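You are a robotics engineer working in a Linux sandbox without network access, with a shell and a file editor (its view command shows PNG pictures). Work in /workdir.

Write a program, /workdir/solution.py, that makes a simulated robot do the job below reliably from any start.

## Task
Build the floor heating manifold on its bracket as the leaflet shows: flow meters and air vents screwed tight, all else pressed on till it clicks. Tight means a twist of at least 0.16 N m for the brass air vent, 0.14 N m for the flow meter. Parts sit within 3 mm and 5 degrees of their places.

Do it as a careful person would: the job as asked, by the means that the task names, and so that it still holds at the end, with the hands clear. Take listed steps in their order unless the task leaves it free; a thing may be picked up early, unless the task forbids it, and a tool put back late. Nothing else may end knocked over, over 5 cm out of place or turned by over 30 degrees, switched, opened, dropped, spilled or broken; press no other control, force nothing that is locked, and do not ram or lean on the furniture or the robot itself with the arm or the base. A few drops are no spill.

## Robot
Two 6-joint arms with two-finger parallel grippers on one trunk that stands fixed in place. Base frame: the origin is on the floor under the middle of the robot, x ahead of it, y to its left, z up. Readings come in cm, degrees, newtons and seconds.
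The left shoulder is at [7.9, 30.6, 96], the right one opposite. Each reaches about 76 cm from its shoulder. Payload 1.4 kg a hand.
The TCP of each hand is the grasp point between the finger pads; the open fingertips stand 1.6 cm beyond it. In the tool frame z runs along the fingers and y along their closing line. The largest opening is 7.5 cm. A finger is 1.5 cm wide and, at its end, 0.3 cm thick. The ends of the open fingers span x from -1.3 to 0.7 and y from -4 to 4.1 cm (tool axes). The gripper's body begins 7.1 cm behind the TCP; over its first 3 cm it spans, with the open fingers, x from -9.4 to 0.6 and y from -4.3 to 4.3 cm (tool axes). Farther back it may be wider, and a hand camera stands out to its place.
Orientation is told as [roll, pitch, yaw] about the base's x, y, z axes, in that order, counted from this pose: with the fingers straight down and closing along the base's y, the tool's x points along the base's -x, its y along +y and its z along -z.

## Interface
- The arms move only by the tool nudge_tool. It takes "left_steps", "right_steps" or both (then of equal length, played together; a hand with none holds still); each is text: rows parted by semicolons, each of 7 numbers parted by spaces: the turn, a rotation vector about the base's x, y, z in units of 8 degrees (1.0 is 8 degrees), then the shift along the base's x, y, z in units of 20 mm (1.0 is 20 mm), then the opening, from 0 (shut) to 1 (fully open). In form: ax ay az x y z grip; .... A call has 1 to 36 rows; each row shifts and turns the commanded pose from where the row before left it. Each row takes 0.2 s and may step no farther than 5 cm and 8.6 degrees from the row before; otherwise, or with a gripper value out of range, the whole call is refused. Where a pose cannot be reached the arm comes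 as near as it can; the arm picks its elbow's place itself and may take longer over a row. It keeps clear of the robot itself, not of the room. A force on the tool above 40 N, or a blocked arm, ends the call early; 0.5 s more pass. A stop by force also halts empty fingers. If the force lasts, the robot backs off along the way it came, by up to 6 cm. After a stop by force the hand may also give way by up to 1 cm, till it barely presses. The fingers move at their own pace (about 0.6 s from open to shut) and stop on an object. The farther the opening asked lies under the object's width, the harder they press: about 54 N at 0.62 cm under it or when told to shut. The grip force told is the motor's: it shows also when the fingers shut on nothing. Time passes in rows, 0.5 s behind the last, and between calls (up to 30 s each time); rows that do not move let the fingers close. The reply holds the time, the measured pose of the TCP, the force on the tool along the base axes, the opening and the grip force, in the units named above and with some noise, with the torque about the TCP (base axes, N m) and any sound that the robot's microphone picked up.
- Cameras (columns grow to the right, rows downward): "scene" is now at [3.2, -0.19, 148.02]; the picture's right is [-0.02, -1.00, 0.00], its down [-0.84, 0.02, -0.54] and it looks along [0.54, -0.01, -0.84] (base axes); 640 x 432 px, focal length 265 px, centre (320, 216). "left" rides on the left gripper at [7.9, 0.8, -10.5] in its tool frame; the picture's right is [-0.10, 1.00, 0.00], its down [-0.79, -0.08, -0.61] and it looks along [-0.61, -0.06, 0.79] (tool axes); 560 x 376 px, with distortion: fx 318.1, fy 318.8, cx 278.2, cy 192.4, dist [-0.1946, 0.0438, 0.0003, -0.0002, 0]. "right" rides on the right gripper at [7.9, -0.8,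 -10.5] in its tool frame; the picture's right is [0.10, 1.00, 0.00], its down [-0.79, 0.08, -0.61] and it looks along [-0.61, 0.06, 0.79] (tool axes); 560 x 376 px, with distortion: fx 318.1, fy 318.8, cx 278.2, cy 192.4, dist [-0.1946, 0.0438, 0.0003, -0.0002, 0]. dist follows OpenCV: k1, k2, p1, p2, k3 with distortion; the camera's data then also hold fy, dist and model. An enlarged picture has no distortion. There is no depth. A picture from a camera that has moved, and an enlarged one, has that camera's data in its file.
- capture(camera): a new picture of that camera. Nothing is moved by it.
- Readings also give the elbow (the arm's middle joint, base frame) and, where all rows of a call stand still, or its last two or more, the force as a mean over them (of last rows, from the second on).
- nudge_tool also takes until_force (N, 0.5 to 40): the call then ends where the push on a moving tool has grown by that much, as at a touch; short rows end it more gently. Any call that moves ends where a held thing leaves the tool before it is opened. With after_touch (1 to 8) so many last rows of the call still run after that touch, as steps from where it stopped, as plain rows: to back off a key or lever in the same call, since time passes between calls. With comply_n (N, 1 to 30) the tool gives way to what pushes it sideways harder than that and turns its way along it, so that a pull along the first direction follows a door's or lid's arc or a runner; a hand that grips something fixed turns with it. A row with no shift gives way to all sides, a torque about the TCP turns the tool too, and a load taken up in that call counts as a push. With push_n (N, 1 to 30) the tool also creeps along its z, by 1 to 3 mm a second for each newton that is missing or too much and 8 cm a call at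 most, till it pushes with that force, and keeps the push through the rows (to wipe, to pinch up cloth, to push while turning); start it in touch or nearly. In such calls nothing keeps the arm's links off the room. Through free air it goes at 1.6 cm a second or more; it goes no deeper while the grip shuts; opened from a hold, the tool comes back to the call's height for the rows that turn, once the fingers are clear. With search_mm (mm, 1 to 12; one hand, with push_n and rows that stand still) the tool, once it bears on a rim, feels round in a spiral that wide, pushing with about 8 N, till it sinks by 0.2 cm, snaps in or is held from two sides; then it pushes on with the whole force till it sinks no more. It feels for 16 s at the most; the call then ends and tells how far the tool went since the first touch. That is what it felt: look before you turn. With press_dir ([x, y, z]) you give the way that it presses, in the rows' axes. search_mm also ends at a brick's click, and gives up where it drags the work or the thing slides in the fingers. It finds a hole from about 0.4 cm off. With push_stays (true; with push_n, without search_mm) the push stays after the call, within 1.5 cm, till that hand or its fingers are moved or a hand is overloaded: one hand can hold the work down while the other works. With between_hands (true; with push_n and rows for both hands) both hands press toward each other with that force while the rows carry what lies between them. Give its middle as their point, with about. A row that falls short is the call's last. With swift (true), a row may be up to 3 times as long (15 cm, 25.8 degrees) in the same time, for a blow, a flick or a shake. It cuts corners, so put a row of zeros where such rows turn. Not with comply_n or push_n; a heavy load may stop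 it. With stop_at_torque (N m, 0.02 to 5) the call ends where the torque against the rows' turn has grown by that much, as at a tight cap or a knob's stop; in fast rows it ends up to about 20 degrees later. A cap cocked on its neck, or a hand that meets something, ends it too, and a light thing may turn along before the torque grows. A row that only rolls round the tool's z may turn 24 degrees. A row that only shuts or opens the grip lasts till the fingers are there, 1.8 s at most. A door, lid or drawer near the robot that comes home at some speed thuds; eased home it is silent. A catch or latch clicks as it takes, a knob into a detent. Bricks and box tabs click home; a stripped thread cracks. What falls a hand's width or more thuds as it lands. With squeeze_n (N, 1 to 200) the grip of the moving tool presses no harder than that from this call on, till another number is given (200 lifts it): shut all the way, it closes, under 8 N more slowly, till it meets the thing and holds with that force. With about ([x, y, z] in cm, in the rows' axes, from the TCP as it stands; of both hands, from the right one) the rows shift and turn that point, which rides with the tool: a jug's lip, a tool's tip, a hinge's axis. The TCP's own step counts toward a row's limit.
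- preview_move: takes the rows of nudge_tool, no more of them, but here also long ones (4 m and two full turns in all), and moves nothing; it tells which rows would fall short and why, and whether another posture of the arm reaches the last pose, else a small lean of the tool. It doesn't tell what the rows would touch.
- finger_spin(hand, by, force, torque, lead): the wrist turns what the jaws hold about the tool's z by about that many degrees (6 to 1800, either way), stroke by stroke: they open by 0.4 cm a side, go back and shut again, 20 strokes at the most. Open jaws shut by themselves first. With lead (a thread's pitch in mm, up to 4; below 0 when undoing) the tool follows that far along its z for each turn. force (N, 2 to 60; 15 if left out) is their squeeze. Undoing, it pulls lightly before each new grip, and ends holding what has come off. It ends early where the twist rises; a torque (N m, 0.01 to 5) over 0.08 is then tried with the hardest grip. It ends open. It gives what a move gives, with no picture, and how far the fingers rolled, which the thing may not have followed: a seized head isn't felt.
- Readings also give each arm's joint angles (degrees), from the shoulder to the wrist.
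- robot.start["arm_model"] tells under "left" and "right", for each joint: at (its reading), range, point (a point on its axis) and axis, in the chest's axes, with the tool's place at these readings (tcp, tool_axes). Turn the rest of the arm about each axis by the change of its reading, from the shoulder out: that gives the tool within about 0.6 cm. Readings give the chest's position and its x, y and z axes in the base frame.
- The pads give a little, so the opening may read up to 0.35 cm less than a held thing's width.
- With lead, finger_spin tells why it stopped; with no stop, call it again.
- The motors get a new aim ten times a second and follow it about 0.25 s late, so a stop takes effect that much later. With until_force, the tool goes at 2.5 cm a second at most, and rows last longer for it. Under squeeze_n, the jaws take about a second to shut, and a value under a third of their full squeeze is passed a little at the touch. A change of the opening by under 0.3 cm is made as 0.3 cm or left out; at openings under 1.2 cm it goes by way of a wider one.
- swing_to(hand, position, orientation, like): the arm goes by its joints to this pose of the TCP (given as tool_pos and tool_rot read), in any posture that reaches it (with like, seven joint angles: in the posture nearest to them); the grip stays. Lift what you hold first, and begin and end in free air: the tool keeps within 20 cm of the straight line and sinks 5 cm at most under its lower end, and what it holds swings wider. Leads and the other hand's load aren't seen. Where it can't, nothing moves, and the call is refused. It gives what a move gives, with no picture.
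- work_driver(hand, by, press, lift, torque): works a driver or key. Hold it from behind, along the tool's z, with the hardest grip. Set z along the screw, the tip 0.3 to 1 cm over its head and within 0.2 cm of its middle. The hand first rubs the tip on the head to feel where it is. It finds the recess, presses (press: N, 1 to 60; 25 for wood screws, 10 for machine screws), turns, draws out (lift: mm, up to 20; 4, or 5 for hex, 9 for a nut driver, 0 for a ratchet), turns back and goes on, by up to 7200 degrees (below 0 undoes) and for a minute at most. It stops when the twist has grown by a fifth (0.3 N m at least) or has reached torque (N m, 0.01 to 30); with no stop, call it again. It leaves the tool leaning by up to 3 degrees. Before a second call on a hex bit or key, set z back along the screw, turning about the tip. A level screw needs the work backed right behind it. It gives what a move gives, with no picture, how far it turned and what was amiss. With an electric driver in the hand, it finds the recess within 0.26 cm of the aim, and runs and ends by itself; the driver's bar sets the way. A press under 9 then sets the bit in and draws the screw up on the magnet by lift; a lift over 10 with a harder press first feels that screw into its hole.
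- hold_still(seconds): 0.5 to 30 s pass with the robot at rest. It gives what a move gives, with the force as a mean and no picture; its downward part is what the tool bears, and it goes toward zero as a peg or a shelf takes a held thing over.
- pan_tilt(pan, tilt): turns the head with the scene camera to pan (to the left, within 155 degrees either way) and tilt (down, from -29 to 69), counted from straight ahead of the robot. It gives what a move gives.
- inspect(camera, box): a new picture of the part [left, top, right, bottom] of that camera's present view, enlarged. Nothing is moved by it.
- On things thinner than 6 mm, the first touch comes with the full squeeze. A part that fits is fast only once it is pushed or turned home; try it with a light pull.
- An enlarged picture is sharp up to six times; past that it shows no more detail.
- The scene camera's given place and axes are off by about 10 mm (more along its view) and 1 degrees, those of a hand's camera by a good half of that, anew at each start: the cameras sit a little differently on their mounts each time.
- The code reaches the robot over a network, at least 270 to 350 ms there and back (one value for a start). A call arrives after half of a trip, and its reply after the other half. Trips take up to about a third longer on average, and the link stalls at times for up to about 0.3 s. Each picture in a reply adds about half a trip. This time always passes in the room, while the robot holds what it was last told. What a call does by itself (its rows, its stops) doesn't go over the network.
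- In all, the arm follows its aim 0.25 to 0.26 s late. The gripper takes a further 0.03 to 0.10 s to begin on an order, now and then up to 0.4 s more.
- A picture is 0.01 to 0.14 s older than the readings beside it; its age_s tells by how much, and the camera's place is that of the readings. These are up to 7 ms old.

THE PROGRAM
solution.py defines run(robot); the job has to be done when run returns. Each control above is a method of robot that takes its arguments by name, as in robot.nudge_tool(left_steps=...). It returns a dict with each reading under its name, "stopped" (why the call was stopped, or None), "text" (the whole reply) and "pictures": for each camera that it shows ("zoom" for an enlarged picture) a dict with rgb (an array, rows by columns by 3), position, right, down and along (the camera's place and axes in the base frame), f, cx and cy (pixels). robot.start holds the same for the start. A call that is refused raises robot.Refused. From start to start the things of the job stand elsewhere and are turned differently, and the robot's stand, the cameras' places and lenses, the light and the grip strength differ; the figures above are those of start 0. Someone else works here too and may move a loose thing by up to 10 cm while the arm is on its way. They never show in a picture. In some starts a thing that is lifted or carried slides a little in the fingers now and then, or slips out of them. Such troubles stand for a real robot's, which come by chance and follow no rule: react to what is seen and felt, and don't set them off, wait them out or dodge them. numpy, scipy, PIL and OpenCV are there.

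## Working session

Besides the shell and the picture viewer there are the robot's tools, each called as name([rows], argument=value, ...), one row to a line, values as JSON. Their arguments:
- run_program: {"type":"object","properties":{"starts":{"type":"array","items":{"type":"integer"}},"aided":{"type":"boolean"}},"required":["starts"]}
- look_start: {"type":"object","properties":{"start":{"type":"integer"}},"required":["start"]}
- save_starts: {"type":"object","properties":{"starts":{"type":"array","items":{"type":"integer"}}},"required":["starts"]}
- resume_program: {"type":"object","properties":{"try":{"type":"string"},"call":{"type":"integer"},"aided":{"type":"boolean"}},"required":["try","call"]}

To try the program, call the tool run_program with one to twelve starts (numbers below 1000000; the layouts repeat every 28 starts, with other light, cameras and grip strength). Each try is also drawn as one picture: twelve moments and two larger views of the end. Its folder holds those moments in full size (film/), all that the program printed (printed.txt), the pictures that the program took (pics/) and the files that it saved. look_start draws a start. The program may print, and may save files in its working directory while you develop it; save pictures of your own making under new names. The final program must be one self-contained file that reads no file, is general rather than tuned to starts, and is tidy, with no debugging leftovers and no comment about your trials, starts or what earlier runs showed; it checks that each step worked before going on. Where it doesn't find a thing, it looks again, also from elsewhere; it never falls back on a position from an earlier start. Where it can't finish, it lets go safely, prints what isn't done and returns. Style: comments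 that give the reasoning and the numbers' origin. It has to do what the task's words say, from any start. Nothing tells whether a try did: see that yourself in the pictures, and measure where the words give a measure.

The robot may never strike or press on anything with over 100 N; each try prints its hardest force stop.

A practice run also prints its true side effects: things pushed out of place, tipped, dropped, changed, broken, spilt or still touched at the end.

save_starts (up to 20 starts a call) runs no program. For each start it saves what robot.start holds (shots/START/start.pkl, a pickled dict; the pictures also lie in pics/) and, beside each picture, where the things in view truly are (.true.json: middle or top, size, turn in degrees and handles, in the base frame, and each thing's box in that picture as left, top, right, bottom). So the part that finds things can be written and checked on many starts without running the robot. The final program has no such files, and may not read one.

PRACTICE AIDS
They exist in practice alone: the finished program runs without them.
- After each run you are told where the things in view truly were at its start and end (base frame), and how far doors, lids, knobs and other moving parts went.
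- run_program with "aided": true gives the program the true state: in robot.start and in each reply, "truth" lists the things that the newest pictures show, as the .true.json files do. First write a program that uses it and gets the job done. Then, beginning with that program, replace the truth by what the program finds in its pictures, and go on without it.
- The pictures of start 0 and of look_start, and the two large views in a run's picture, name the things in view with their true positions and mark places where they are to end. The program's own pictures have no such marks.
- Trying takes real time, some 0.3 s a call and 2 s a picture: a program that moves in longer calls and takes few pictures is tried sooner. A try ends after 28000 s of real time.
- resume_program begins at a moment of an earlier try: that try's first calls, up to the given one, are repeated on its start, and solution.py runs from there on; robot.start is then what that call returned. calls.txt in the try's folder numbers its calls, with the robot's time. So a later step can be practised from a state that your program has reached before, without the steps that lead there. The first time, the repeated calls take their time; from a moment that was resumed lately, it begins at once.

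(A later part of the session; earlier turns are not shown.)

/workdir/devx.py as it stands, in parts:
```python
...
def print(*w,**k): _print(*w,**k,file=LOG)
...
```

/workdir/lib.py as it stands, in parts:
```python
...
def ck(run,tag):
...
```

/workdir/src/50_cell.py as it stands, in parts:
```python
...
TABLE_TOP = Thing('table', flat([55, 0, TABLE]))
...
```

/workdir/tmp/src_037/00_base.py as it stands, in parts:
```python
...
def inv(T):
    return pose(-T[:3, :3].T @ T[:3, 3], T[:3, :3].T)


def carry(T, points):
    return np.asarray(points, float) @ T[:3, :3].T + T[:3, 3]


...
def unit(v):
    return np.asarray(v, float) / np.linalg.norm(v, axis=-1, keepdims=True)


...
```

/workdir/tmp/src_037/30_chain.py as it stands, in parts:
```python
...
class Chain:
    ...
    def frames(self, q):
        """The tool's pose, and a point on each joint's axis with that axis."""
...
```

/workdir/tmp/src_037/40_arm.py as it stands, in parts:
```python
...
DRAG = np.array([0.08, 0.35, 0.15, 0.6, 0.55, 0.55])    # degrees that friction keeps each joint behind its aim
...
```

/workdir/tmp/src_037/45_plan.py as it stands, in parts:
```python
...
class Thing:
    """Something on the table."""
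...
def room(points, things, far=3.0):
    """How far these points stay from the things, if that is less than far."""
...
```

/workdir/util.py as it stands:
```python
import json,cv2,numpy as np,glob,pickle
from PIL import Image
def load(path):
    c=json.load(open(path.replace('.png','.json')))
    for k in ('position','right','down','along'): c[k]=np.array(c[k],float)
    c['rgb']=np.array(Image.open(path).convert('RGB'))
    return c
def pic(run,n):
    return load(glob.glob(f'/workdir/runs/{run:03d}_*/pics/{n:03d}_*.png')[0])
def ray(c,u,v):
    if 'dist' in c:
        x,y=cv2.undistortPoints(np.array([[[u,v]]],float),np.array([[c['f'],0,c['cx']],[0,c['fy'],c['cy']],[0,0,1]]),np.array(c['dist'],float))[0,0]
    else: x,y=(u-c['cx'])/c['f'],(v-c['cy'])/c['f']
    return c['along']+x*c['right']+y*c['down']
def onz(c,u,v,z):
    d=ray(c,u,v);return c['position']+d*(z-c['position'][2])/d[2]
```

```bash
cd /workdir && cat src/70_job.py; cat mk.sh; cat devx.py; cat tmp/exp_full.py tmp/exp_inject.py
```

```text
# ---------------------------------------------------------------- the job

# The parts that the leaflet shows in one picture may be mounted in any order: if one kind cannot be got at, the
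# other is done first, which makes room.
STAGES = (('blue bar', 'red bar'), ('flow meter', 'air vent'), ('collar',), ('valve head',), ('red thermometer', 'blue thermometer'))
ROUNDS, TRIES = 3, 3                            # for each stage, and for each step within a round


def steps(bracket):
    """The leaflet's steps in their order, as (part, its place in words, its seat)."""
    blue, red = (bracket @ pose(RAILS[colour]) for colour in ('blue', 'red'))
    ports = list(zip(('left', 'middle', 'right'), PORTS))
    bars = (('red', red), ('blue', blue))
    return ([('blue bar', 'front rail', blue), ('red bar', 'rear rail', red)]
            + [('flow meter', word + ' socket', red @ pose([0, y, BODY + 0.1])) for word, y in ports]
            + [('air vent', word + ' bar', bar @ pose([0, VENT_PORT, BODY + 0.1])) for word, bar in bars]
            + [('collar', word + ' meter', red @ pose([0, y, BODY + 1.3])) for word, y in ports]
            + [('valve head', word + ' boss', blue @ pose([0, y, BODY + 0.45])) for word, y in ports]
            + [(word + ' thermometer', word + ' bar', bar @ pose([0, POCKET, BODY + 0.1])) for word, bar in bars])


class Job(Fitter):
    """Builds the manifold step by step; a step that goes wrong is tried again from a fresh look at the table."""

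    def prepare(self):
        for arm in self.arms.values():
            self.calibrate_mount(arm)
            self.park(arm)
        bracket = self.find_bracket()
        self.steps, self.mishap = steps(bracket), None
        for arm in self.arms.values():
            self.make_way_for(arm)
            self.calibrate(arm, bracket)
        self.survey()

    def bring(self, plan, seat):
        """Takes a part and sets it loosely into this place. Gives the seat, turned the way the part is held: as
        seen and as felt."""
        arm, thing, fitting = plan.arm, plan.thing, FITTINGS[plan.thing.name]
        self.take(plan)
        turned, arm.heard = regripped(seat, plan), ''
        if thing.stands_in(seat) and (thing.pose - seat)[2, 3] < fitting.throat:
            felt = self.felt(arm, turned)
        else:
            self.lift(arm)
            self.travel(arm, lifted(turned, fitting.clear + 1.2) @ inv(arm.hold))
            if fitting.clear > fitting.rim + 0.2:
                self.align(arm, turned, fitting.clear + 0.5)
            felt = self.enter(arm, turned)
        thing.pose, thing.aloft = lifted(seat, fitting.loose), False
        return turned, felt

    def stopovers(self, name, seat):
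        """Free holes in which such a part can stand while it changes hands."""
        kin = [other for other in FITTINGS if FITTINGS[other] == FITTINGS[name] and not SHAPES[name].large()]
        return [place for part, _, place in self.steps if part in kin and place is not seat
                and all(norm(thing.pose[:3, 3] - place[:3, 3]) > 1 for thing in self.things)]

    def relay(self, name, seat, least):
        """Where one arm cannot well reach both a part and its seat, the part is first put within the other's reach."""
        legs = []
        for place in self.stopovers(name, seat):
            first = self.plan(self.named(name), place)
            second = first and self.plan([Thing(name, lifted(place, FITTINGS[name].loose))], seat)
            if second and min(first.merit, second.merit) > least:
                legs.append((min(first.merit, second.merit), first, place))
        if legs:
            _, first, place = max(legs, key=lambda leg: leg[0])
            self.bring(first, place)
            self.release(first.arm, opening_for(first.grip.width))
        return bool(legs)

    def lays(self, thing, seat):
        """Poses in which the part could be laid down, the most promising first, each with its promise: a bar on its
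        rest, another part well within the bare table near the robot, from where it can be brought to its seat."""
        others = [other for other in self.things if other is not thing and not other.shape.slab]
        if thing.shape.large():
            # Upright is best. On its side it is best far from the bracket, with its bosses turned toward the robot.
            lays = [((0.1 + 0.001 * abs(turn) if lean else 1) + 0.005 * x,
                     rest.pose @ flat([x, 0, RIBS + BODY / 2], turn) @ pose(R=rot([0, lean, 0])) @ pose(-BODY / 2 * UP))
                    for rest, lean, x in product(self.named('rest'), FALLEN[thing.name][1], (4, 0, -4)) for turn in {0, lean / 5}]
            return sorted((lay for lay in lays if room(carry(lay[1], thing.shape.hull()), others) > 1.5), key=lambda lay: -lay[0])
        spots = {np.argmax(np.minimum(self.leeway, 6) - 0.25 * np.linalg.norm(self.bare - [41, y, TABLE], axis=1))
                 for y in range(-36, 37, 12)}
        ways = [(arm, grip, *self.settings(arm, grip, [thing], seat)) for arm in self.arms.values() for grip in GRIPS[thing.name]]
        lays = []
        for spot, lean, heading in product(self.bare[list(spots)], FALLEN[thing.name][1], range(0, 360, 30)):
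            T = flat(spot, heading) @ pose(R=rot([0, lean, 0])) @ pose(-thing.shape.middle())
            T = lifted(T, TABLE - carry(T, thing.shape.hull())[:, 2].min())
            if room(carry(T, thing.shape.hull()), self.obstacles(thing)[1:]) > 1.5:
                onward = [np.minimum(comforts(arm, T, grip, 2.5, self.obstacles(thing), tilts, [0])[:, 0], sets.max(1)).max()
                          for arm, grip, tilts, sets in ways if len(tilts)]
                # Short ways count more: the part is carried low and not near the table's edges.
                lays.append(((0.1 + min(max(onward, default=0), 0.5)) * np.exp(-norm(spot - thing.middle()) / 40), T))
        return sorted(lays, key=lambda lay: -lay[0])

    def turning(self, thing, seat):
        """The best way to pick up a fallen part and lay it down anew, as (plan, its new pose); None if there is none."""
        picks, best, tilts = [], None, np.arange(-180, 180, 5)
        for arm, grip in product(self.arms.values(), FALLEN[thing.name][0]):
            # Across its axis a part can be gripped from all round, from end to end only in one way.
            around = np.arange(-180, 180, 15) if lean_of(grip.frame) < 1 else np.zeros(1, int)
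            takes = np.minimum(comforts(arm, thing.pose, grip, 2.5, self.obstacles(), tilts, around), 0.6)
            picks += [(arm, grip, around, tilts[takes.any(1)], takes[takes.any(1)])] if takes.any() else []
        for promise, T in self.lays(thing, seat) if picks else ():
            if best and best[0].merit > 0.5 * promise:
                break
            for arm, grip, around, tilts, takes in picks:
                # A bar keeps its heading in the hand; a turned part is spun so that the closing line is level.
                sides = around if thing.shape.large() else around[around % 180 == 0]
                puts = comforts(arm, T, grip, 2.5, self.obstacles(thing), tilts, sides, looking=False)
                if thing.shape.large():
                    takes = puts = np.minimum(takes, puts)
                both = np.minimum(takes.max(1), puts.max(1)) * promise
                k = both.argmax()
                if both[k] > (best[0].merit if best else 0):
                    best = Plan(both[k], arm, thing, grip, tilts[k], around[takes[k].argmax()], sides[puts[k].argmax()], None), T
        return best

    def turn_over(self, things, seat):
        """The hand must come at a part in the same way when it takes it and when it sets it. If the part lies so
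        that this cannot be, it is laid down in a better way."""
        for thing in things:
            turning = thing.name in FALLEN and self.turning(thing, seat)
            if turning:
                self.take(turning[0])
                self.put(turning[0].arm, regripped(turning[1], turning[0]))
                return True
        return False

    def choose(self, name, seat):
        """The way to bring a part to this seat; one that stands there already comes first."""
        things = [thing for thing in self.named(name) if thing.stands_in(seat)] or self.named(name)
        if not things:
            raise Trouble('no %s is in sight' % name)
        plan = self.plan(things, seat)
        for _ in range(3):
            if plan and (plan.merit > 0.15 or things[0].stands_in(seat)):
                break
            if not (self.relay(name, seat, plan.merit + 0.1 if plan else -1)
                    or self.turn_over([thing for thing in things if not (plan and thing.level)], seat)):
                break
            plan = self.plan(things, seat)
        if not plan:
            raise Trouble('no hand can bring the %s to its place' % name)
        return plan

    def mount(self, name, seat):
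        arm, thing = None, next((thing for thing in self.named(name) if thing.caught and thing.stands_in(seat)), None)
        if not thing:
            plan = self.choose(name, seat)
            arm, thing = plan.arm, plan.thing
            turned, felt = self.bring(plan, seat)
            if name in THREADED:
                self.start_thread(arm, turned, felt, plan.end_azimuth - plan.set_azimuth)
            else:
                self.press(arm, felt)
            self.release(arm, opening_for(plan.grip.width))
        if name in THREADED:
            arm = self.screw(thing, seat, arm)
        thing.pose = seat
        self.inspect(arm, thing)
        thing.fixed = True

    def free_hands(self):
        """Sets back what a hand still holds, unless it stands in its hole, and takes both hands clear."""
        for arm in self.arms.values():
            with suppress(Trouble):
                if arm.held:
                    arm.hand(0, arm.squeeze)    # this tells if the fingers are empty
                    if arm.held.aloft:
                        self.put(arm, arm.held.pose)
            with suppress(Trouble):
                if arm.opening < 1 or self.clearance(arm, arm.here()) < 1:
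                    self.release(arm, opening_for(arm.width()) if arm.opening < 1 else arm.opening)
            with suppress(Trouble):
                self.park(arm)

    def recover(self, name, seat):
        """After a mishap the part may be anywhere, also in its hole or a neighbouring one."""
        self.things = [thing for thing in self.things if thing.name != name or thing.fixed or thing.caught or thing.level]
        for place in [seat] + self.stopovers(name, seat):
            if self.missing(name) and not any(thing.stands_in(place) and thing.name == name for thing in self.things):
                thing = self.occupant(name, place, {0.0, FITTINGS[name].loose, FITTINGS[name].rim})
                self.things += [thing] if thing else []
        self.survey(wanted=name)

    def do_step(self, name, where, seat):
        """Mounts one part, looking at the table anew after each mishap. Tells whether it is in its place."""
        for _ in range(TRIES):
            try:
                if self.mishap:
                    self.recover(*self.mishap)
                self.mishap = None
                self.mount(name, seat)
                return True
            except Trouble as trouble:
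                print('%s, %s: %s' % (name, where, trouble))
                self.mishap = self.mishap or (name, seat)
                self.free_hands()
        return False

    def build(self):
        """Does the stages in their order, up to the first that cannot be finished. Gives the steps that are left."""
        try:
            self.prepare()
        except Trouble as trouble:
            print(trouble)
            self.free_hands()
            return steps(np.eye(4))
        left = self.steps
        for stage in STAGES:
            for name in stage * ROUNDS:
                for step in [step for step in left if step[0] == name]:
                    if not self.do_step(*step):
                        break
                    left = [other for other in left if other is not step]
            if any(step[0] in stage for step in left):
                break
        self.free_hands()
        return left


def run(robot):
    left = Job(robot).build()
    print('Not done: ' + '; '.join('%s (%s)' % step[:2] for step in left) if left else 'The manifold is built.')
#!/bin/bash
cd /workdir; cat src/[0-8]*.py devx.py exp.py > solution.py; python -m py_compile solution.py
import pickle,time,os,sys,json
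np.set_printoptions(precision=2,suppress=True,linewidth=200)
NAMES={'red flow bar':'red bar','blue return bar':'blue bar','flow meter':'flow meter','red locking collar':'collar','brass air vent':'air vent','white valve head':'valve head','red thermometer':'red thermometer','blue thermometer':'blue thermometer'}
def said(t): return [l for l in t.split('\n') if l and not l.startswith(('left_','right_','chest','head','time','stops so','hardest press'))]
class Proxy:
    def __init__(s,robot,n=0): s.rb=robot;s.n=n;s.start=robot.start;s.Refused=robot.Refused;s.truth=[];s.t=0
    def __getattr__(s,k):
        if k.startswith('__') or k=='rb': raise AttributeError(k)
        def f(**kw):
            s.n+=1;r=getattr(s.rb,k)(**kw)
            if 'truth' in r and k in('capture','inspect'): s.truth=r['truth']
            s.t=r.get('time',s.t)
            if k=='nudge_tool' and said(r['text']):
                print('   [%d] SAID'%s.n,said(r['text']))
                if any(w in r['text'] for w in('out of reach','limit at','blocked','leant')): print('[%d 0] state'%s.n,*[(x,r[x]) for x in r if x.startswith([y for y in kw if y.endswith('steps')][0][:4]) and x[-4:] in('gles','_pos','orce')])
            return r
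        return f
    def __getstate__(s): return dict(n=s.n,t=s.t,truth=[])
LOG=open('log.txt','a',buffering=1) if os.path.basename(os.getcwd())!='workdir' or __name__!='lib' else None
_print=print
def print(*w,**k): _print(*w,**k,file=LOG)
def say(*w): print(*w);_print(*w)
def _note(self,*w): print('[%d %.0f]'%(self.robot.n,self.robot.t),*[round(float(x),2) if isinstance(x,(float,np.floating)) else x for x in w])
Cell.note=_note
def _ns():
    import types;m=types.ModuleType('devns');m.__dict__.update(globals());sys.modules['devns']=m
    for v in list(globals().values()):
        if isinstance(v,type) and v.__module__ in('<run_path>','devns','__main__'): v.__module__='devns'
class _P(pickle.Pickler):
    def persistent_id(s,o):
        if isinstance(o,np.ndarray) and o.nbytes>100000:
            import hashlib;k='blob_%s.npy'%hashlib.md5(np.ascontiguousarray(o).tobytes()).hexdigest()[:12]
            if not os.path.exists(k): np.save(k,o.astype(np.float16) if o.dtype==np.float32 else o)
            return k
def save(c,tag):
    for s in getattr(c,'first_shots',None) or (): s.colours=s.grain=s.fresh=s.view.rgb=None
    _ns();_P(open('ck_%s.pkl'%tag,'wb')).dump(c);print('CHECKPOINT',tag,c.robot.n)
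def restore(robot,path):
    _ns();u=pickle.Unpickler.__new__(_U);u.__init__(open('/workdir/runs/'+path,'rb'));u.dir=os.path.dirname('/workdir/runs/'+path)
    c=u.load();c.robot.__dict__.update(rb=robot,start=robot.start,Refused=robot.Refused);return c
class _U(pickle.Unpickler):
    def persistent_load(s,k):
        a=np.load(s.dir+'/'+k);return a.astype(np.float32) if a.dtype==np.float16 else a
def show(a,tag):
    r=a.reply;k=a.side;T=a.here()
    print('[%d %.0f]'%(a.robot.n,r['time']),tag,'err',gap(T,a.pose_at(a.goal)),'p',T[:3,3],'F',a.force(),r[k+'_torque'],r[k+'_gripper_width'],r[k+'_finger_force'])
def truth(c,name,near=None):
    ts=[t for t in c.robot.truth if NAMES.get(t['name'])==name]
    if near is not None: ts=sorted(ts,key=lambda t:norm(np.array(t['centre'])-near))[:1]
    print('   TRUTH',name,*['%s yaw %s tilt %s z %s;'%(t['centre'],t['yaw'],t['tilt'],t['foot_top_z']) for t in ts])
def hzoom(c,arm,P,k=3):
    v=arm.robot.start['pictures'][arm.side] if 0 else None
    p=carry(inv(arm.here()@arm.mount),P);u,w=278+300*p[0]/p[2],192+300*p[1]/p[2];a,b=280/k,188/k
    u=np.clip(u,a,560-a);w=np.clip(w,b,376-b)
    return c.robot.inspect(camera=arm.side,box=[int(u-a),int(w-b),int(u+a),int(w+b)])
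def up(T,h): return nudged(T,[0,0,h,0,0,0])
def err(a,goal,tag=''):
    T=a.here();print('[%d %.0f]'%(a.robot.n,a.reply['time']),tag,'off',gap(T,goal),'F',a.force(),a.reply[a.side+'_torque'],a.width(),'bias',a.bias)

LOOKS=[]
_see=Cell.see_hand
def _see_hand(self,arm,view,q,give=0.0):
    r=_see(self,arm,view,q,give)
    LOOKS.append(dict(call=self.robot.n,side=arm.side,q=q,way=arm.way.copy(),aim=arm.aim.copy(),trail=list(getattr(arm,'trail',[]))[-6:],load=arm.load,give=give,seen=r,T=arm.pose_at(q),mount=arm.mount,width=arm.width(),
        held=arm.held and (arm.held.name,arm.hold.copy()),force=arm.force(),things=[(t.name,t.pose.copy(),t.fixed) for t in self.things if t is not arm.held],truth=self.robot.truth))
    return r
Cell.see_hand=_see_hand
_send=Arm.send
def _send2(self,aims,rest=0,**o):
    try: _send(self,aims,rest,**o)
    finally: self.trail=(getattr(self,'trail',[])+[self.joints()])[-8:]
Arm.send=_send2
def dump(): pickle.dump(LOOKS,open('looks.pkl','wb'))
def tr(c,name,near):
    ts=sorted([t for t in c.robot.truth if NAMES.get(t['name'])==name],key=lambda t:norm(np.array(t['centre'])-near))[:1]
    return ' '.join('%s t%s z%s'%(t['centre'][:2],t['tilt'],t['foot_top_z'][0]) for t in ts)
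class Seq:
    def __init__(s,v): s.v=list(v)
    def __truediv__(s,o): return s.v.pop(0)/o
def emulate_drop(c,arm,goal,rng,tumble=None):
    """lets go early in the travel, the hand tipped a little so that the part tumbles"""
    path=c.route(arm,goal);k=min(int(rng.integers(3,9)),len(path)-2);path=path[:k+2]
    tumble=rng.choice([0,15,30,45]) if tumble is None else tumble
    if arm.held.shape.large(): tumble=min(tumble,15)
    ax=unit(np.r_[rng.normal(size=2),0])
    for sgn in (1,-1,0):
        try:
            p2=[arm.within_reach(nudged(lifted(arm.pose_at(q),1.0*abs(sgn)*min(i/k,1)),np.r_[0,0,0,sgn*tumble*ax*min(i/k,1)])) for i,q in enumerate(path)]
            if sgn==0 or all(c.clearance(arm,arm.pose_at(q))>0.3 for q in p2[1:]): break
        except Trouble: pass
    w=min(arm.width()+2,7.5);name=arm.held.name
    aims=[q+arm.bias for q in p2]
    n=0;T=arm.chain.forward(arm.aim);ops=[]
    for i,a in enumerate(aims):
        st=gap(arm.chain.forward(a),T);T=arm.chain.forward(a);ops+=[0 if i<k-1 else w]*(int(max(norm(st[:3])/4.9,norm(st[3:])/8.5))+1)
    print('EMULATED DROP',name,'from',(arm.pose_at(p2[k])@arm.hold)[:3,3],'tumble',sgn*tumble)
    arm.opening=Seq(ops+[w]*9);arm.goal=p2[-1]
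    try: arm.send(aims,rest=3)
    except Trouble as t: print('   (',t,')')
    arm.load=0.0;arm.opening=w
    arm.hand(0,arm.squeeze)
    raise Trouble('%s arm stopped: the held thing left the tool (emulated)'%arm.side)
def run(robot):
    try: go(robot)
    finally: dump()
_do=Job.do_step
def _do_step(self,name,where,seat):
    i=[k for k,s in enumerate(self.steps) if s[2] is seat][0]
    print('=== STEP',i,name,where);t0=self.robot.t
    ok=_do(self,name,where,seat)
    print('DONE' if ok else 'FAILED',i,name,'%.0f s'%(self.robot.t-t0),tr(self,name,seat[:3,3]))
    save(self,str(i));return ok
Job.do_step=_do_step
_prep=Job.prepare
def _prepare(self): _prep(self);save(self,'prep')
Job.prepare=_prepare
def go(robot):
    c=Job(Proxy(robot));left=c.build();say('LEFT',[s[:2] for s in left],'t',c.robot.t)
RNG=[None];ARMED=[False];SEEN=set();RATE=0.3
_travel=Cell.travel
def _travel2(self,arm,goal,rest=3):
    if ARMED[0] and arm.held:
        ARMED[0]=False;emulate_drop(self,arm,goal,RNG[0],RNG[0].choice([0,15,30]))
    _travel(self,arm,goal,rest)
Cell.travel=_travel2
_survey=Surveyor.survey
def _survey2(self,wanted=None):
    _survey(self,wanted)
    if wanted:
        print('   TRUTH',wanted,[(t['centre'],t['tilt']) for t in self.robot.truth if NAMES.get(t['name'])==wanted],'KNOWN',[(t.middle(),round(lean_of(t.pose))) for t in self.named(wanted) if not t.level],'missing',[n for n in KIT if self.missing(n)])
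Surveyor.survey=_survey2
_do2=Job.do_step
def _do_step2(self,name,where,seat):
    if (name,where) not in SEEN: SEEN.add((name,where));ARMED[0]=RNG[0].random()<RATE
    return _do2(self,name,where,seat)
Job.do_step=_do_step2
def go(robot):
    c=Job(Proxy(robot));c.prepare();RNG[0]=np.random.default_rng(int(abs(c.things[-1].pose[0,3])*1000))
    left=c.steps
    for stage in STAGES:
        for name in stage*ROUNDS:
            for step in [s for s in left if s[0]==name]:
                if name=='collar' and any(s[0]=='flow meter' and s[1].split()[0]==step[1].split()[0] for s in left): continue
                if not c.do_step(*step): break
                left=[o for o in left if o is not step]
        if any('bar' in s[0] for s in left): break
    c.free_hands();say('LEFT',[s[:2] for s in left],'t',c.robot.t)
```

```bash
cd /workdir && cat t51.py; echo ------; cat t10.py; echo -----; cat lib.py; echo ----; cat sm.sh sec.sh ed.py; ls runs | tail -40
```

```text
exec(open('lib.py').read())
import sys
for run,call in [('037_start31',846),('037_start34',532),('037_start36',636),('037_start36',657),('037_start36',1100),('037_start39',1037),('037_start39',1100),('037_start41',689),('037_start45',81),('037_start45',109),('037_start45',255),('037_start45',354),('037_start42',274)]:
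    if call==1100 and '36' in run:
        import re
        call=[int(re.search(r'\[(\d+)\]',l).group(1)) for l in open(f'runs/{run}/log.txt') if 'SAID' in l and 'passed its' in l][0]
    L=[l for l in pickle.load(open(f'runs/{run}/looks.pkl','rb')) if l['call']<call][-1]
    c=ck(run,'prep');arm=c.arms[L['side']]
    T,pts,axes=arm.chain.frames(L['q']);E=L['T']@inv(T)
    things=[Thing(n,P) for n,P,f in L['things']]+[TABLE_TOP]
    print(run,call,L['call'],L['side'],'q',L['q'].round(0),'tcp',L['T'][:3,3].round(1),'z',L['T'][:3,2].round(2),'x',L['T'][:3,0].round(2),'held',L['held'] and L['held'][0])
    named={'fingerroot':carry(L['T'],[-9.4,0,-4.6]),'body10':carry(L['T'],[-4.4,0,-10]),'body13':carry(L['T'],[-4.4,0,-13]),'wrist':carry(L['T'],[-4.4,0,-16.6]),'yawmotor':carry(E,pts[4]),'pitch':carry(E,pts[3]),'fore8':carry(E,pts[3]+8*unit(pts[2]-pts[3])),'cam':(L['T']@L['mount'])[:3,3]}
    out=[]
    for k,p in named.items():
        d=[(room(p[None],[t],30),t.name) for t in things];out.append('%s %s %.1f %s'%(k,p.round(0),*min(d)))
    print('    '+' | '.join(out))
------
from lib import *
import os
N={'flow meter':'flow meter','brass air vent':'air vent','red thermometer':'red thermometer','blue thermometer':'blue thermometer','white valve head':'valve head','red locking collar':'collar'}
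def world(st):
    class RB: start=start(st)
    c=Job(RB);S=RB.start
    tr=json.load(open(f'shots/{st}/pics/000_scene.true.json'))['things']
    m,T=pickle.load(open(f'tmp/br{st}.pkl','rb'))[0]
    x=min((47.5,52.5),key=lambda v:abs(v-T[0,3]));y=min((-6.5,-1.5),key=lambda v:abs(v-T[1,3]))
    b=Thing('bracket',flat([x,y,74]));b.fixed=True
    c.things=[b]+[Thing(N[t['name']],flat(t['centre'][:2]+[74+KIT[N[t['name']]][1]]),True) for t in tr if t['name'] in N]
    c.things+=[Thing(t['name'].split()[0]+' bar',flat(t['centre'][:2]+[76.6],t['yaw']+90)@pose([0,-.75,0]),True) for t in tr if t['name'].endswith(' bar')]
    bars=c.named('blue bar')+c.named('red bar')
    c.things.append(Thing('rest', flat([*(bars[0].pose + bars[1].pose)[:2, 3] / 2, TABLE], yaw_of(bars[0].pose))))
    v=[t for t in tr if 'vent' in t['name']]
    if len(v)==2:
        yaw=v[0]['yaw']+90;c.things.append(Thing('block',flat([*(np.array(v[0]['centre'])+v[1]['centre'])[:2]/2,74],yaw)@pose([-.25,0,0])))
    c.steps=steps(b.pose)
    spots=lattice(*map(np.arange,*REACH))+TABLE*UP
    bare=np.array([p[0]>33 and p[1]>-50 and p[1]<50 and room(p[None]+.3*UP,c.things)>1 for p in spots])
    c.bare,c.leeway=spots[bare],cKDTree(spots[~bare]).query(spots[bare])[0]
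    return c,T
def job(st):
    c,T=world(st);out=['%d %s %s:'%(st,T[:2,3].round(),c.things[0].pose[:2,3])];t0=time.time()
    for name,where,seat in c.steps:
        p=c.plan(c.named(name),seat) if c.named(name) else None
        s=name[0]+name.split()[-1][0]
        if not c.named(name): s+='?'
        elif p: s+='%s%.0f/%d'%(p.arm.side[0].upper(),p.merit*100,p.tilt);c.things.remove(p.thing)
        else: s+='---';c.things.remove(c.named(name)[0])
        th=Thing(name,seat);th.fixed=True
        if name in THREADED:
            k=c.best_stroke(th,lifted(seat,.26),p.arm if p else None);s+='(%d|%s%d/%d)'%(p.set_azimuth-p.end_azimuth if p else 0,k.arm.side[0].upper(),k.first-k.last,k.tilt)
        c.things.append(th);out.append(s)
    return ' '.join(out)+' %.0fs'%(time.time()-t0)
if __name__=='__main__':
    from multiprocessing import Pool
    with Pool(2) as p:
        for r in p.imap(job,map(int,sys.argv[1:])): print(r,flush=True)
-----
import glob,pickle,time,json,sys
for f in sorted(glob.glob('/workdir/src/[0-8]*.py')): exec(compile(open(f).read(),f,'exec'))
from util import pic,load
cv2.setNumThreads(1)
from PIL import Image
np.set_printoptions(precision=2,suppress=True,linewidth=200)
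_c=open('/workdir/cal.py').read();exec(_c[_c.index('def overlay'):])
def pics(folder,kind=''): return sorted(glob.glob(f'/workdir/runs/{folder}/pics/*{kind}.png'))
def start(st): return pickle.load(open(f'/workdir/shots/{st}/start.pkl','rb'))
from pk import picmap
def ck(run,tag):
    import types
    m=types.ModuleType('devns');m.__dict__.update(globals())
    class Proxy: pass
    m.Proxy=Proxy;sys.modules['devns']=m
    class U(pickle.Unpickler):
        def persistent_load(s,k):
            a=np.load(f'/workdir/runs/{run}/'+k);return a.astype(np.float32) if a.dtype==np.float16 else a
    return U(open(f'/workdir/runs/{run}/ck_{tag}.pkl','rb')).load()
def shot(run,call): return View(load(picmap(run)[call]))
def draw(view,items,scale=2,flip=True):
    """items: (shape, in_camera, covers, colour)"""
    return overlay(view,[(Trace(view,s,T,cv).pixels(T),col) for s,T,cv,col in items],scale,flip=flip)
----
#!/bin/bash
# sm.sh run  -> troubles and failed steps of all starts of a run
for d in /workdir/runs/$1_start*; do echo "## $(basename $d) $(grep -c ^DONE $d/log.txt) done"; grep -vE '^\[[0-9]+ [0-9]+\]|^CHECK|^DONE|PRESS|TRUTH|^=== |SAID \[.heard|torque grew|^ +\[[01]\., |^LEFT|SAID \[.hardest|SAID.*left the tool' $d/log.txt | uniq -c | sed -E 's/; the commanded pose is now the measured one//; s/^ +1 //' | cut -c1-${2:-170}; done
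#!/bin/bash
# sec.sh run_folder step [n] [w] -> printed lines of one step
awk -v k="$2" '/^=== STEP/{p=($3==k)} p' /workdir/runs/$1/log.txt | grep -vE " found |^ +\[0\., [01]\., [01]\., 0\.\],$" | sed -E 's/Grip\(height=([0-9.]+).*/G\1/; s/  +/ /g; s/\[ /[/g' | cut -c1-${4:-140} | head -${3:-80}
def sub(path, old, new):
    path='/workdir/src/'+path;s=open(path).read(); assert s.count(old)==1,(path,old,s.count(old)); open(path,'w').write(s.replace(old,new))
def between(path, a, b, new):
    path='/workdir/src/'+path;s=open(path).read(); i=s.index(a); j=s.index(b,i+1) if b else len(s); open(path,'w').write(s[:i]+new+s[j:])
031_start13
031_start15
031_start16
031_start3
031_start6
032_start15
032_start16
032_start2
032_start4
032_start7
032_start8
033_start10
033_start12
033_start15
033_start16
033_start2
033_start4
033_start5
033_start7
033_start8
033_start9
034_start4
035_start4
036_start2
037_start28
037_start29
037_start31
037_start34
037_start36
037_start39
037_start41
037_start42
037_start44
037_start45
038_start42
039_start42
040_start34
041_start42
042_start0
043_start45
```

```bash
cd /workdir && cat > t60.py <<'E'
exec(open('lib.py').read())
rows=[];biases=[]
for run in sorted(glob.glob('runs/033_start*')):
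    run=run[5:];c=ck(run,'prep')
    for L in pickle.load(open(f'runs/{run}/looks.pkl','rb')):
        arm=c.arms[L['side']]
        T,pts,axes=arm.chain.frames(L['q']);E=L['T']@inv(T)
        things=[Thing(n,P) for n,P,f in L['things']]+[TABLE_TOP]
        w=carry(L['T'],[-4.4,0,-16.6])
        named=[carry(L['T'],[-4.4,0,-12]),w,w+1.5*(carry(E,pts[4])-w),carry(E,pts[3]),carry(E,pts[3]+8*unit(pts[2]-pts[3]))]
        rows.append([room(p[None],things,30) for p in named])
        if L['give']==0: biases.append(L['aim']-L['q']-DRAG*L['way'])
rows=np.array(rows);print(len(rows));print(np.percentile(rows,[0,0.2,1,5,20],axis=0))
b=np.array(biases);print(np.percentile(b,[0,0.2,1,50,99,99.8,100],axis=0))
arm=c.arms['left'];print(arm.chain.points,arm.chain.axes,arm.chain.wrist,arm.chain.tool,carry(inv(arm.chain.tool),arm.chain.wrist))
E
OMP_NUM_THREADS=1 timeout 500 python t60.py; OMP_NUM_THREADS=1 timeout 100 python t51.py | cut -c1-330
```

```text
935
[[ 6.91  9.08  7.43 10.62 15.73]
 [ 6.96 10.36  8.9  14.31 17.58]
 [ 7.05 10.63 11.38 15.   18.49]
 [ 7.95 11.65 13.16 16.62 20.07]
 [10.19 13.38 15.3  18.38 21.56]]
[[-0.56 -2.15 -4.47 -5.14 -2.28 -3.51]
 [-0.42 -1.67 -3.92 -4.64 -2.16 -3.3 ]
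 [-0.35 -1.05 -3.43 -4.19 -1.9  -2.67]
 [-0.01  0.18 -0.6   0.49  0.47  0.25]
 [ 0.56  1.53  2.39  3.29  2.4   4.09]
 [ 0.61  1.75  4.33  3.53  2.72  4.86]
 [ 0.66  1.9   6.71  3.64  2.98  4.91]]
[[  5.99  30.01  91.89]
 [  7.83  30.8   95.98]
 [ 10.26  31.85 122.25]
 [ 33.35  41.79 124.31]
 [ 36.95  43.35 116.9 ]
 [ 33.3   41.8  113.38]] [[ 0.    0.   -1.  ]
 [-0.4   0.92  0.  ]
 [-0.4   0.92  0.  ]
 [-0.4   0.92  0.  ]
 [ 0.92  0.4  -0.  ]
 [ 0.01 -0.    1.  ]] [ 33.32  41.79 116.92] [[ -1.    -0.01  -0.01  28.83]
 [ -0.01   1.     0.    41.79]
 [  0.01   0.    -1.   100.31]
 [  0.     0.     0.     1.  ]] [ -4.4    0.01 -16.63]
037_start31 846 845 right q [ 3. 65. 41. 77. 74. 29.] tcp [ 51.5 -19.8  83.9] z [-0.02  0.3  -0.95] x [-0.89  0.42  0.15] held None
    fingerroot [ 60. -25.  87.] 6.4 red bar | body10 [ 56. -25.  93.] 6.2 air vent | body13 [ 56. -25.  96.] 7.0 air vent | wrist [ 56. -27.  99.] 8.4 air vent | yawmotor [ 60. -26.  99.] 8.4 air vent | pitch [ 56. -27. 106.] 14.9 air vent | fore8 [ 48. -27. 106.] 14.7 air vent | cam [ 44. -21.  95.] 11.4 bracket
037_start34 532 531 right q [  5.  49.  71.  45.  78. -28.] tcp [ 53.9 -23.7  82. ] z [ 0.26  0.22 -0.94] x [-0.75 -0.57 -0.34] held None
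    fingerroot [ 60. -19.  89.] 5.2 red bar | body10 [ 55. -23.  93.] 9.5 red bar | body13 [ 54. -24.  96.] 12.0 red bar | wrist [ 53. -25.  99.] 13.7 air vent | yawmotor [ 57. -24. 100.] 11.5 air vent | pitch [ 51. -25. 106.] 15.6 air vent | fore8 [ 43. -26. 108.] 21.5 air vent | cam [ 45. -32.  88.] 9.0 valve head
037_start36 636 635 right q [  16.   67.   50.   64.  122. -108.] tcp [ 60.2 -28.5  82.1] z [ 0.13 -0.55 -0.83] x [ 0.55 -0.65  0.52] held None
    fingerroot [ 54. -20.  81.] 3.5 blue bar | body10 [ 56. -20.  88.] 5.6 red bar | body13 [ 56. -19.  91.] 6.2 bracket | wrist [ 55. -17.  94.] 6.1 air vent | yawmotor [ 59. -15.  93.] 2.8 air vent | pitch [ 56. -16. 101.] 9.4 air vent | fore8 [ 48. -19. 103.] 13.4 air vent | cam [ 64. -27.  96.] 10.9 red bar
037_start36 657 656 right q [  17.   66.   49.   69.  126. -104.] tcp [ 59.3 -29.   84.1] z [ 0.12 -0.61 -0.79] x [ 0.53 -0.63  0.56] held None
    fingerroot [ 54. -20.  82.] 3.9 blue bar | body10 [ 56. -20.  90.] 6.9 red bar | body13 [ 55. -18.  92.] 6.7 air vent | wrist [ 55. -16.  95.] 6.5 air vent | yawmotor [ 59. -15.  94.] 3.7 air vent | pitch [ 56. -16. 102.] 10.0 flow meter | fore8 [ 48. -18. 104.] 13.5 air vent | cam [ 63. -27.  97.] 10.6 air vent
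037_start36 1001 1000 right q [16. 62. 44. 81. 98. -4.] tcp [ 48.6 -21.9  84.5] z [-0.1  -0.21 -0.97] x [-0.92 -0.36  0.17] held None
    fingerroot [ 58. -18.  87.] 3.8 air vent | body10 [ 54. -18.  93.] 5.8 air vent | body13 [ 54. -18.  96.] 7.8 air vent | wrist [ 54. -17. 100.] 8.6 air vent | yawmotor [ 58. -16.  99.] 7.7 air vent | pitch [ 55. -16. 107.] 15.1 flow meter | fore8 [ 48. -19. 108.] 16.2 air vent | cam [ 42. -23.  97.] 12.0 air vent
037_start39 1037 1036 right q [ 3. 57. 74. 70. 78.  1.] tcp [ 37.9 -25.3  79. ] z [-0.4   0.15 -0.91] x [-0.92 -0.03  0.4 ] held None
    fingerroot [ 48. -26.  79.] 3.2 block | body10 [ 46. -27.  86.] 6.1 blue bar | body13 [ 47. -27.  89.] 6.7 air vent | wrist [ 48. -28.  92.] 7.6 air vent | yawmotor [ 52. -28.  91.] 6.9 red bar | pitch [ 51. -27.  99.] 8.5 air vent | fore8 [ 44. -28. 103.] 12.4 air vent | cam [ 34. -28.  91.] 11.3 bracket
037_start39 1100 1098 right q [ 3. 54. 79. 66. 79.  1.] tcp [ 37.8 -25.5  78.7] z [-0.35  0.14 -0.93] x [-0.94 -0.04  0.34] held None
    fingerroot [ 48. -26.  80.] 3.5 block | body10 [ 45. -27.  86.] 6.1 blue bar | body13 [ 46. -27.  89.] 6.7 air vent | wrist [ 48. -28.  93.] 7.4 air vent | yawmotor [ 51. -27.  91.] 6.9 red bar | pitch [ 50. -27. 100.] 8.9 air vent | fore8 [ 43. -28. 104.] 13.1 air vent | cam [ 34. -28.  90.] 11.4 bracket
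037_start41 689 685 right q [29. 46. 60. 23. 94.  4.] tcp [59.5  0.1 93.6] z [ 0.67  0.31 -0.67] x [-0.63 -0.25 -0.74] held collar
    fingerroot [ 62.   1. 104.] 11.5 flow meter | body10 [ 56.  -2. 104.] 11.5 flow meter | body13 [ 54.  -3. 106.] 13.6 flow meter | wrist [ 51.  -4. 108.] 16.0 flow meter | yawmotor [ 53.  -3. 111.] 18.9 flow meter | pitch [ 46.  -7. 113.] 21.0 flow meter | fore8 [ 39. -11. 114.] 21.8 flow meter | cam [48. -6. 95.] 10.6 air ve
037_start45 81 80 left q [ 25.  80.  38.  62. 151. -29.] tcp [58.1 24.4 80.7] z [ 0.34  0.8  -0.49] x [-0.7   0.57  0.43] held None
    fingerroot [63. 15. 79.] 3.7 bracket | body10 [58. 14. 84.] 3.0 blue bar | body13 [57. 12. 85.] 1.8 blue bar | wrist [56.  9. 87.] 3.1 blue bar | yawmotor [59.  7. 87.] 3.2 bracket | pitch [56.  9. 94.] 9.6 bracket | fore8 [49. 12. 96.] 12.5 blue bar | cam [50. 21. 89.] 8.5 blue bar
037_start45 109 108 left q [ 24.  76.  43.  61. 149. -30.] tcp [57.7 25.5 81.4] z [ 0.32  0.79 -0.52] x [-0.69  0.57  0.44] held None
    fingerroot [63. 16. 80.] 4.4 bracket | body10 [58. 15. 85.] 3.5 blue bar | body13 [57. 13. 86.] 2.4 blue bar | wrist [55. 10. 88.] 4.2 blue bar | yawmotor [59.  8. 88.] 3.3 bracket | pitch [55. 10. 95.] 10.7 bracket | fore8 [48. 13. 98.] 13.8 bracket | cam [50. 22. 90.] 9.5 blue bar
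037_start45 255 215 left q [ 34.  62.  45.  32. 135.  41.] tcp [64.6  4.4 88.4] z [ 0.77  0.33 -0.55] x [-0.49 -0.24 -0.84] held None
    fingerroot [66.  5. 99.] 6.0 flow meter | body10 [59.  2. 98.] 5.1 flow meter | body13 [57.  1. 99.] 7.6 flow meter | wrist [ 54.  -0. 101.] 10.6 flow meter | yawmotor [ 57.  -2. 104.] 11.1 flow meter | pitch [ 50.   3. 107.] 14.2 flow meter | fore8 [ 43.   7. 107.] 19.9 flow meter | cam [53.  0. 87.] 3.9 blue bar
037_start45 354 341 right q [ 17.  68.  36.  35.  48. -31.] tcp [63.8 -1.6 88.4] z [ 0.3   0.81 -0.51] x [-0.2  -0.47 -0.86] held None
    fingerroot [64. -1. 99.] 6.1 flow meter | body10 [62. -8. 97.] 6.6 flow meter | body13 [ 61. -10.  99.] 9.2 flow meter | wrist [ 60. -13. 101.] 11.8 flow meter | yawmotor [ 62. -12. 103.] 10.9 flow meter | pitch [ 55. -15. 106.] 16.1 flow meter | fore8 [ 47. -17. 105.] 18.5 red bar | cam [ 60. -15.  86.] 3.6 red bar
037_start42 274 273 right q [ 21.  55.  57.  19.  65. -21.] tcp [61.  -3.  88.8] z [ 0.47  0.64 -0.6 ] x [-0.38 -0.47 -0.8 ] held flow meter
    fingerroot [62. -1. 99.] 7.0 flow meter | body10 [58. -7. 98.] 9.8 flow meter | body13 [ 56.  -9. 100.] 11.9 flow meter | wrist [ 55. -12. 102.] 14.5 flow meter | yawmotor [ 57. -11. 105.] 13.2 flow meter | pitch [ 50. -14. 107.] 19.0 flow meter | fore8 [ 42. -16. 109.] 22.2 red bar | cam [ 54. -14.  89.] 5.4 bracket
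```

```bash
cd /workdir && time OMP_NUM_THREADS=1 OPENBLAS_NUM_THREADS=1 timeout 550 python t10.py 0 1 2 3 4 5 6 7 8 9 | tee tmp/plan_before.txt
```

```text
0 [53. -6.] [52.5 -6.5]: bbL116/40 rbL80/55 fmR107/55(75|R82/55) fmR90/40(45|R97/60) fmR109/40(67|R105/60) avR112/50(75|R112/50) avR109/50(75|R120/45) ccR57/50 ccR112/45 ccR116/40 vhR71/50 vhR71/50 vhR71/50 rtR76/55 btR107/50 46s
1 [51. -7.] [52.5 -6.5]: bbL116/40 rbL80/55 fmR103/55(75|R82/55) fmR90/40(45|R97/60) fmR108/40(75|R105/60) avR107/45(75|R112/50) avR113/50(75|R120/45) ccR57/50 ccR112/45 ccR116/40 vhR71/50 vhR71/50 vhR71/50 rtR76/55 btR107/50 44s
2 [52. -1.] [52.5 -1.5]: bbL119/40 rbL98/50 fmR91/60(67|L97/60) fmR97/50(60|R82/55) fmR87/40(45|R105/60) avR114/50(75|R105/60) avR106/45(82|R120/45) ccL108/45 ccR62/45 ccR112/45 vhR71/50 vhR71/50 vhR71/50 rtR7/60 btR104/50 45s
3 [48. -7.] [47.5 -6.5]: bbL119/40 rbL103/45 fmR110/40(75|R105/50) fmR116/35(75|R97/40) fmR111/35(75|R112/55) avR110/50(75|R120/45) avR113/50(75|R120/45) ccL112/45 ccR116/40 ccR118/40 vhL71/50 vhR71/50 vhR71/50 rtR103/50 btR107/50 45s
4 [53. -1.] [52.5 -1.5]: bbL119/40 rbL98/50 fmR88/55(52|L97/60) fmR97/50(60|R90/60) fmR87/40(45|R105/60) avR106/45(75|R105/60) avR113/50(82|R120/45) ccL108/45 ccR62/45 ccR112/45 vhR71/50 vhR71/50 vhR71/50 rtR7/60 btR104/50 48s
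5 [53. -1.] [52.5 -1.5]: bbL119/40 rbL98/50 fmR88/55(52|L97/60) fmR100/55(75|R90/60) fmR87/40(45|R105/60) avR110/45(75|R105/60) avR114/50(82|R120/45) ccL108/45 ccR64/45 ccR112/45 vhR71/50 vhR71/50 vhR71/50 rtR7/60 btR104/50 48s
6 [53. -0.] [52.5 -1.5]: bbL119/40 rbL98/50 fmR89/60(67|L97/60) fmR97/50(60|R90/60) fmR87/40(45|R105/60) avR114/50(75|R105/60) avR110/45(82|R120/45) ccL108/45 ccR63/45 ccR110/45 vhR71/50 vhR71/50 vhR71/50 rtR7/60 btR104/50 49s
7 [54. -5.] [52.5 -6.5]: bbL117/40 rbL80/55 fmR107/55(75|R82/55) fmR104/45(67|R97/60) fmR109/40(67|R105/60) avR114/50(75|R112/50) avR111/45(90|R120/45) ccR57/50 ccR112/45 ccR109/40 vhR71/50 vhR71/50 vhR71/50 rtR76/55 btR107/50 51s
8 [50. -1.] [47.5 -1.5]: bbL119/40 rbL111/45 fmR109/50(75|L112/50) fmR115/40(75|R97/60) fmR110/40(75|R120/60) avR114/50(75|R120/45) avR108/45(90|R120/45) ccL118/40 ccL32/50 cc--- vhR71/50 vhR71/50 vhR71/50 rtR77/50 btR107/50 57s
9 [52. -3.] [52.5 -1.5]: bbL119/40 rbL98/50 fmR88/55(52|L97/60) fmR97/50(60|R90/60) fmR87/40(45|R105/60) avR108/45(75|R105/60) avR114/50(120|R120/45) ccL108/45 ccR62/45 ccR112/45 vhR71/50 vhR71/50 vhR71/50 rtR7/60 btR104/50 50s
real	4m9.173s
user	8m7.537s
sys	0m0.119s
```

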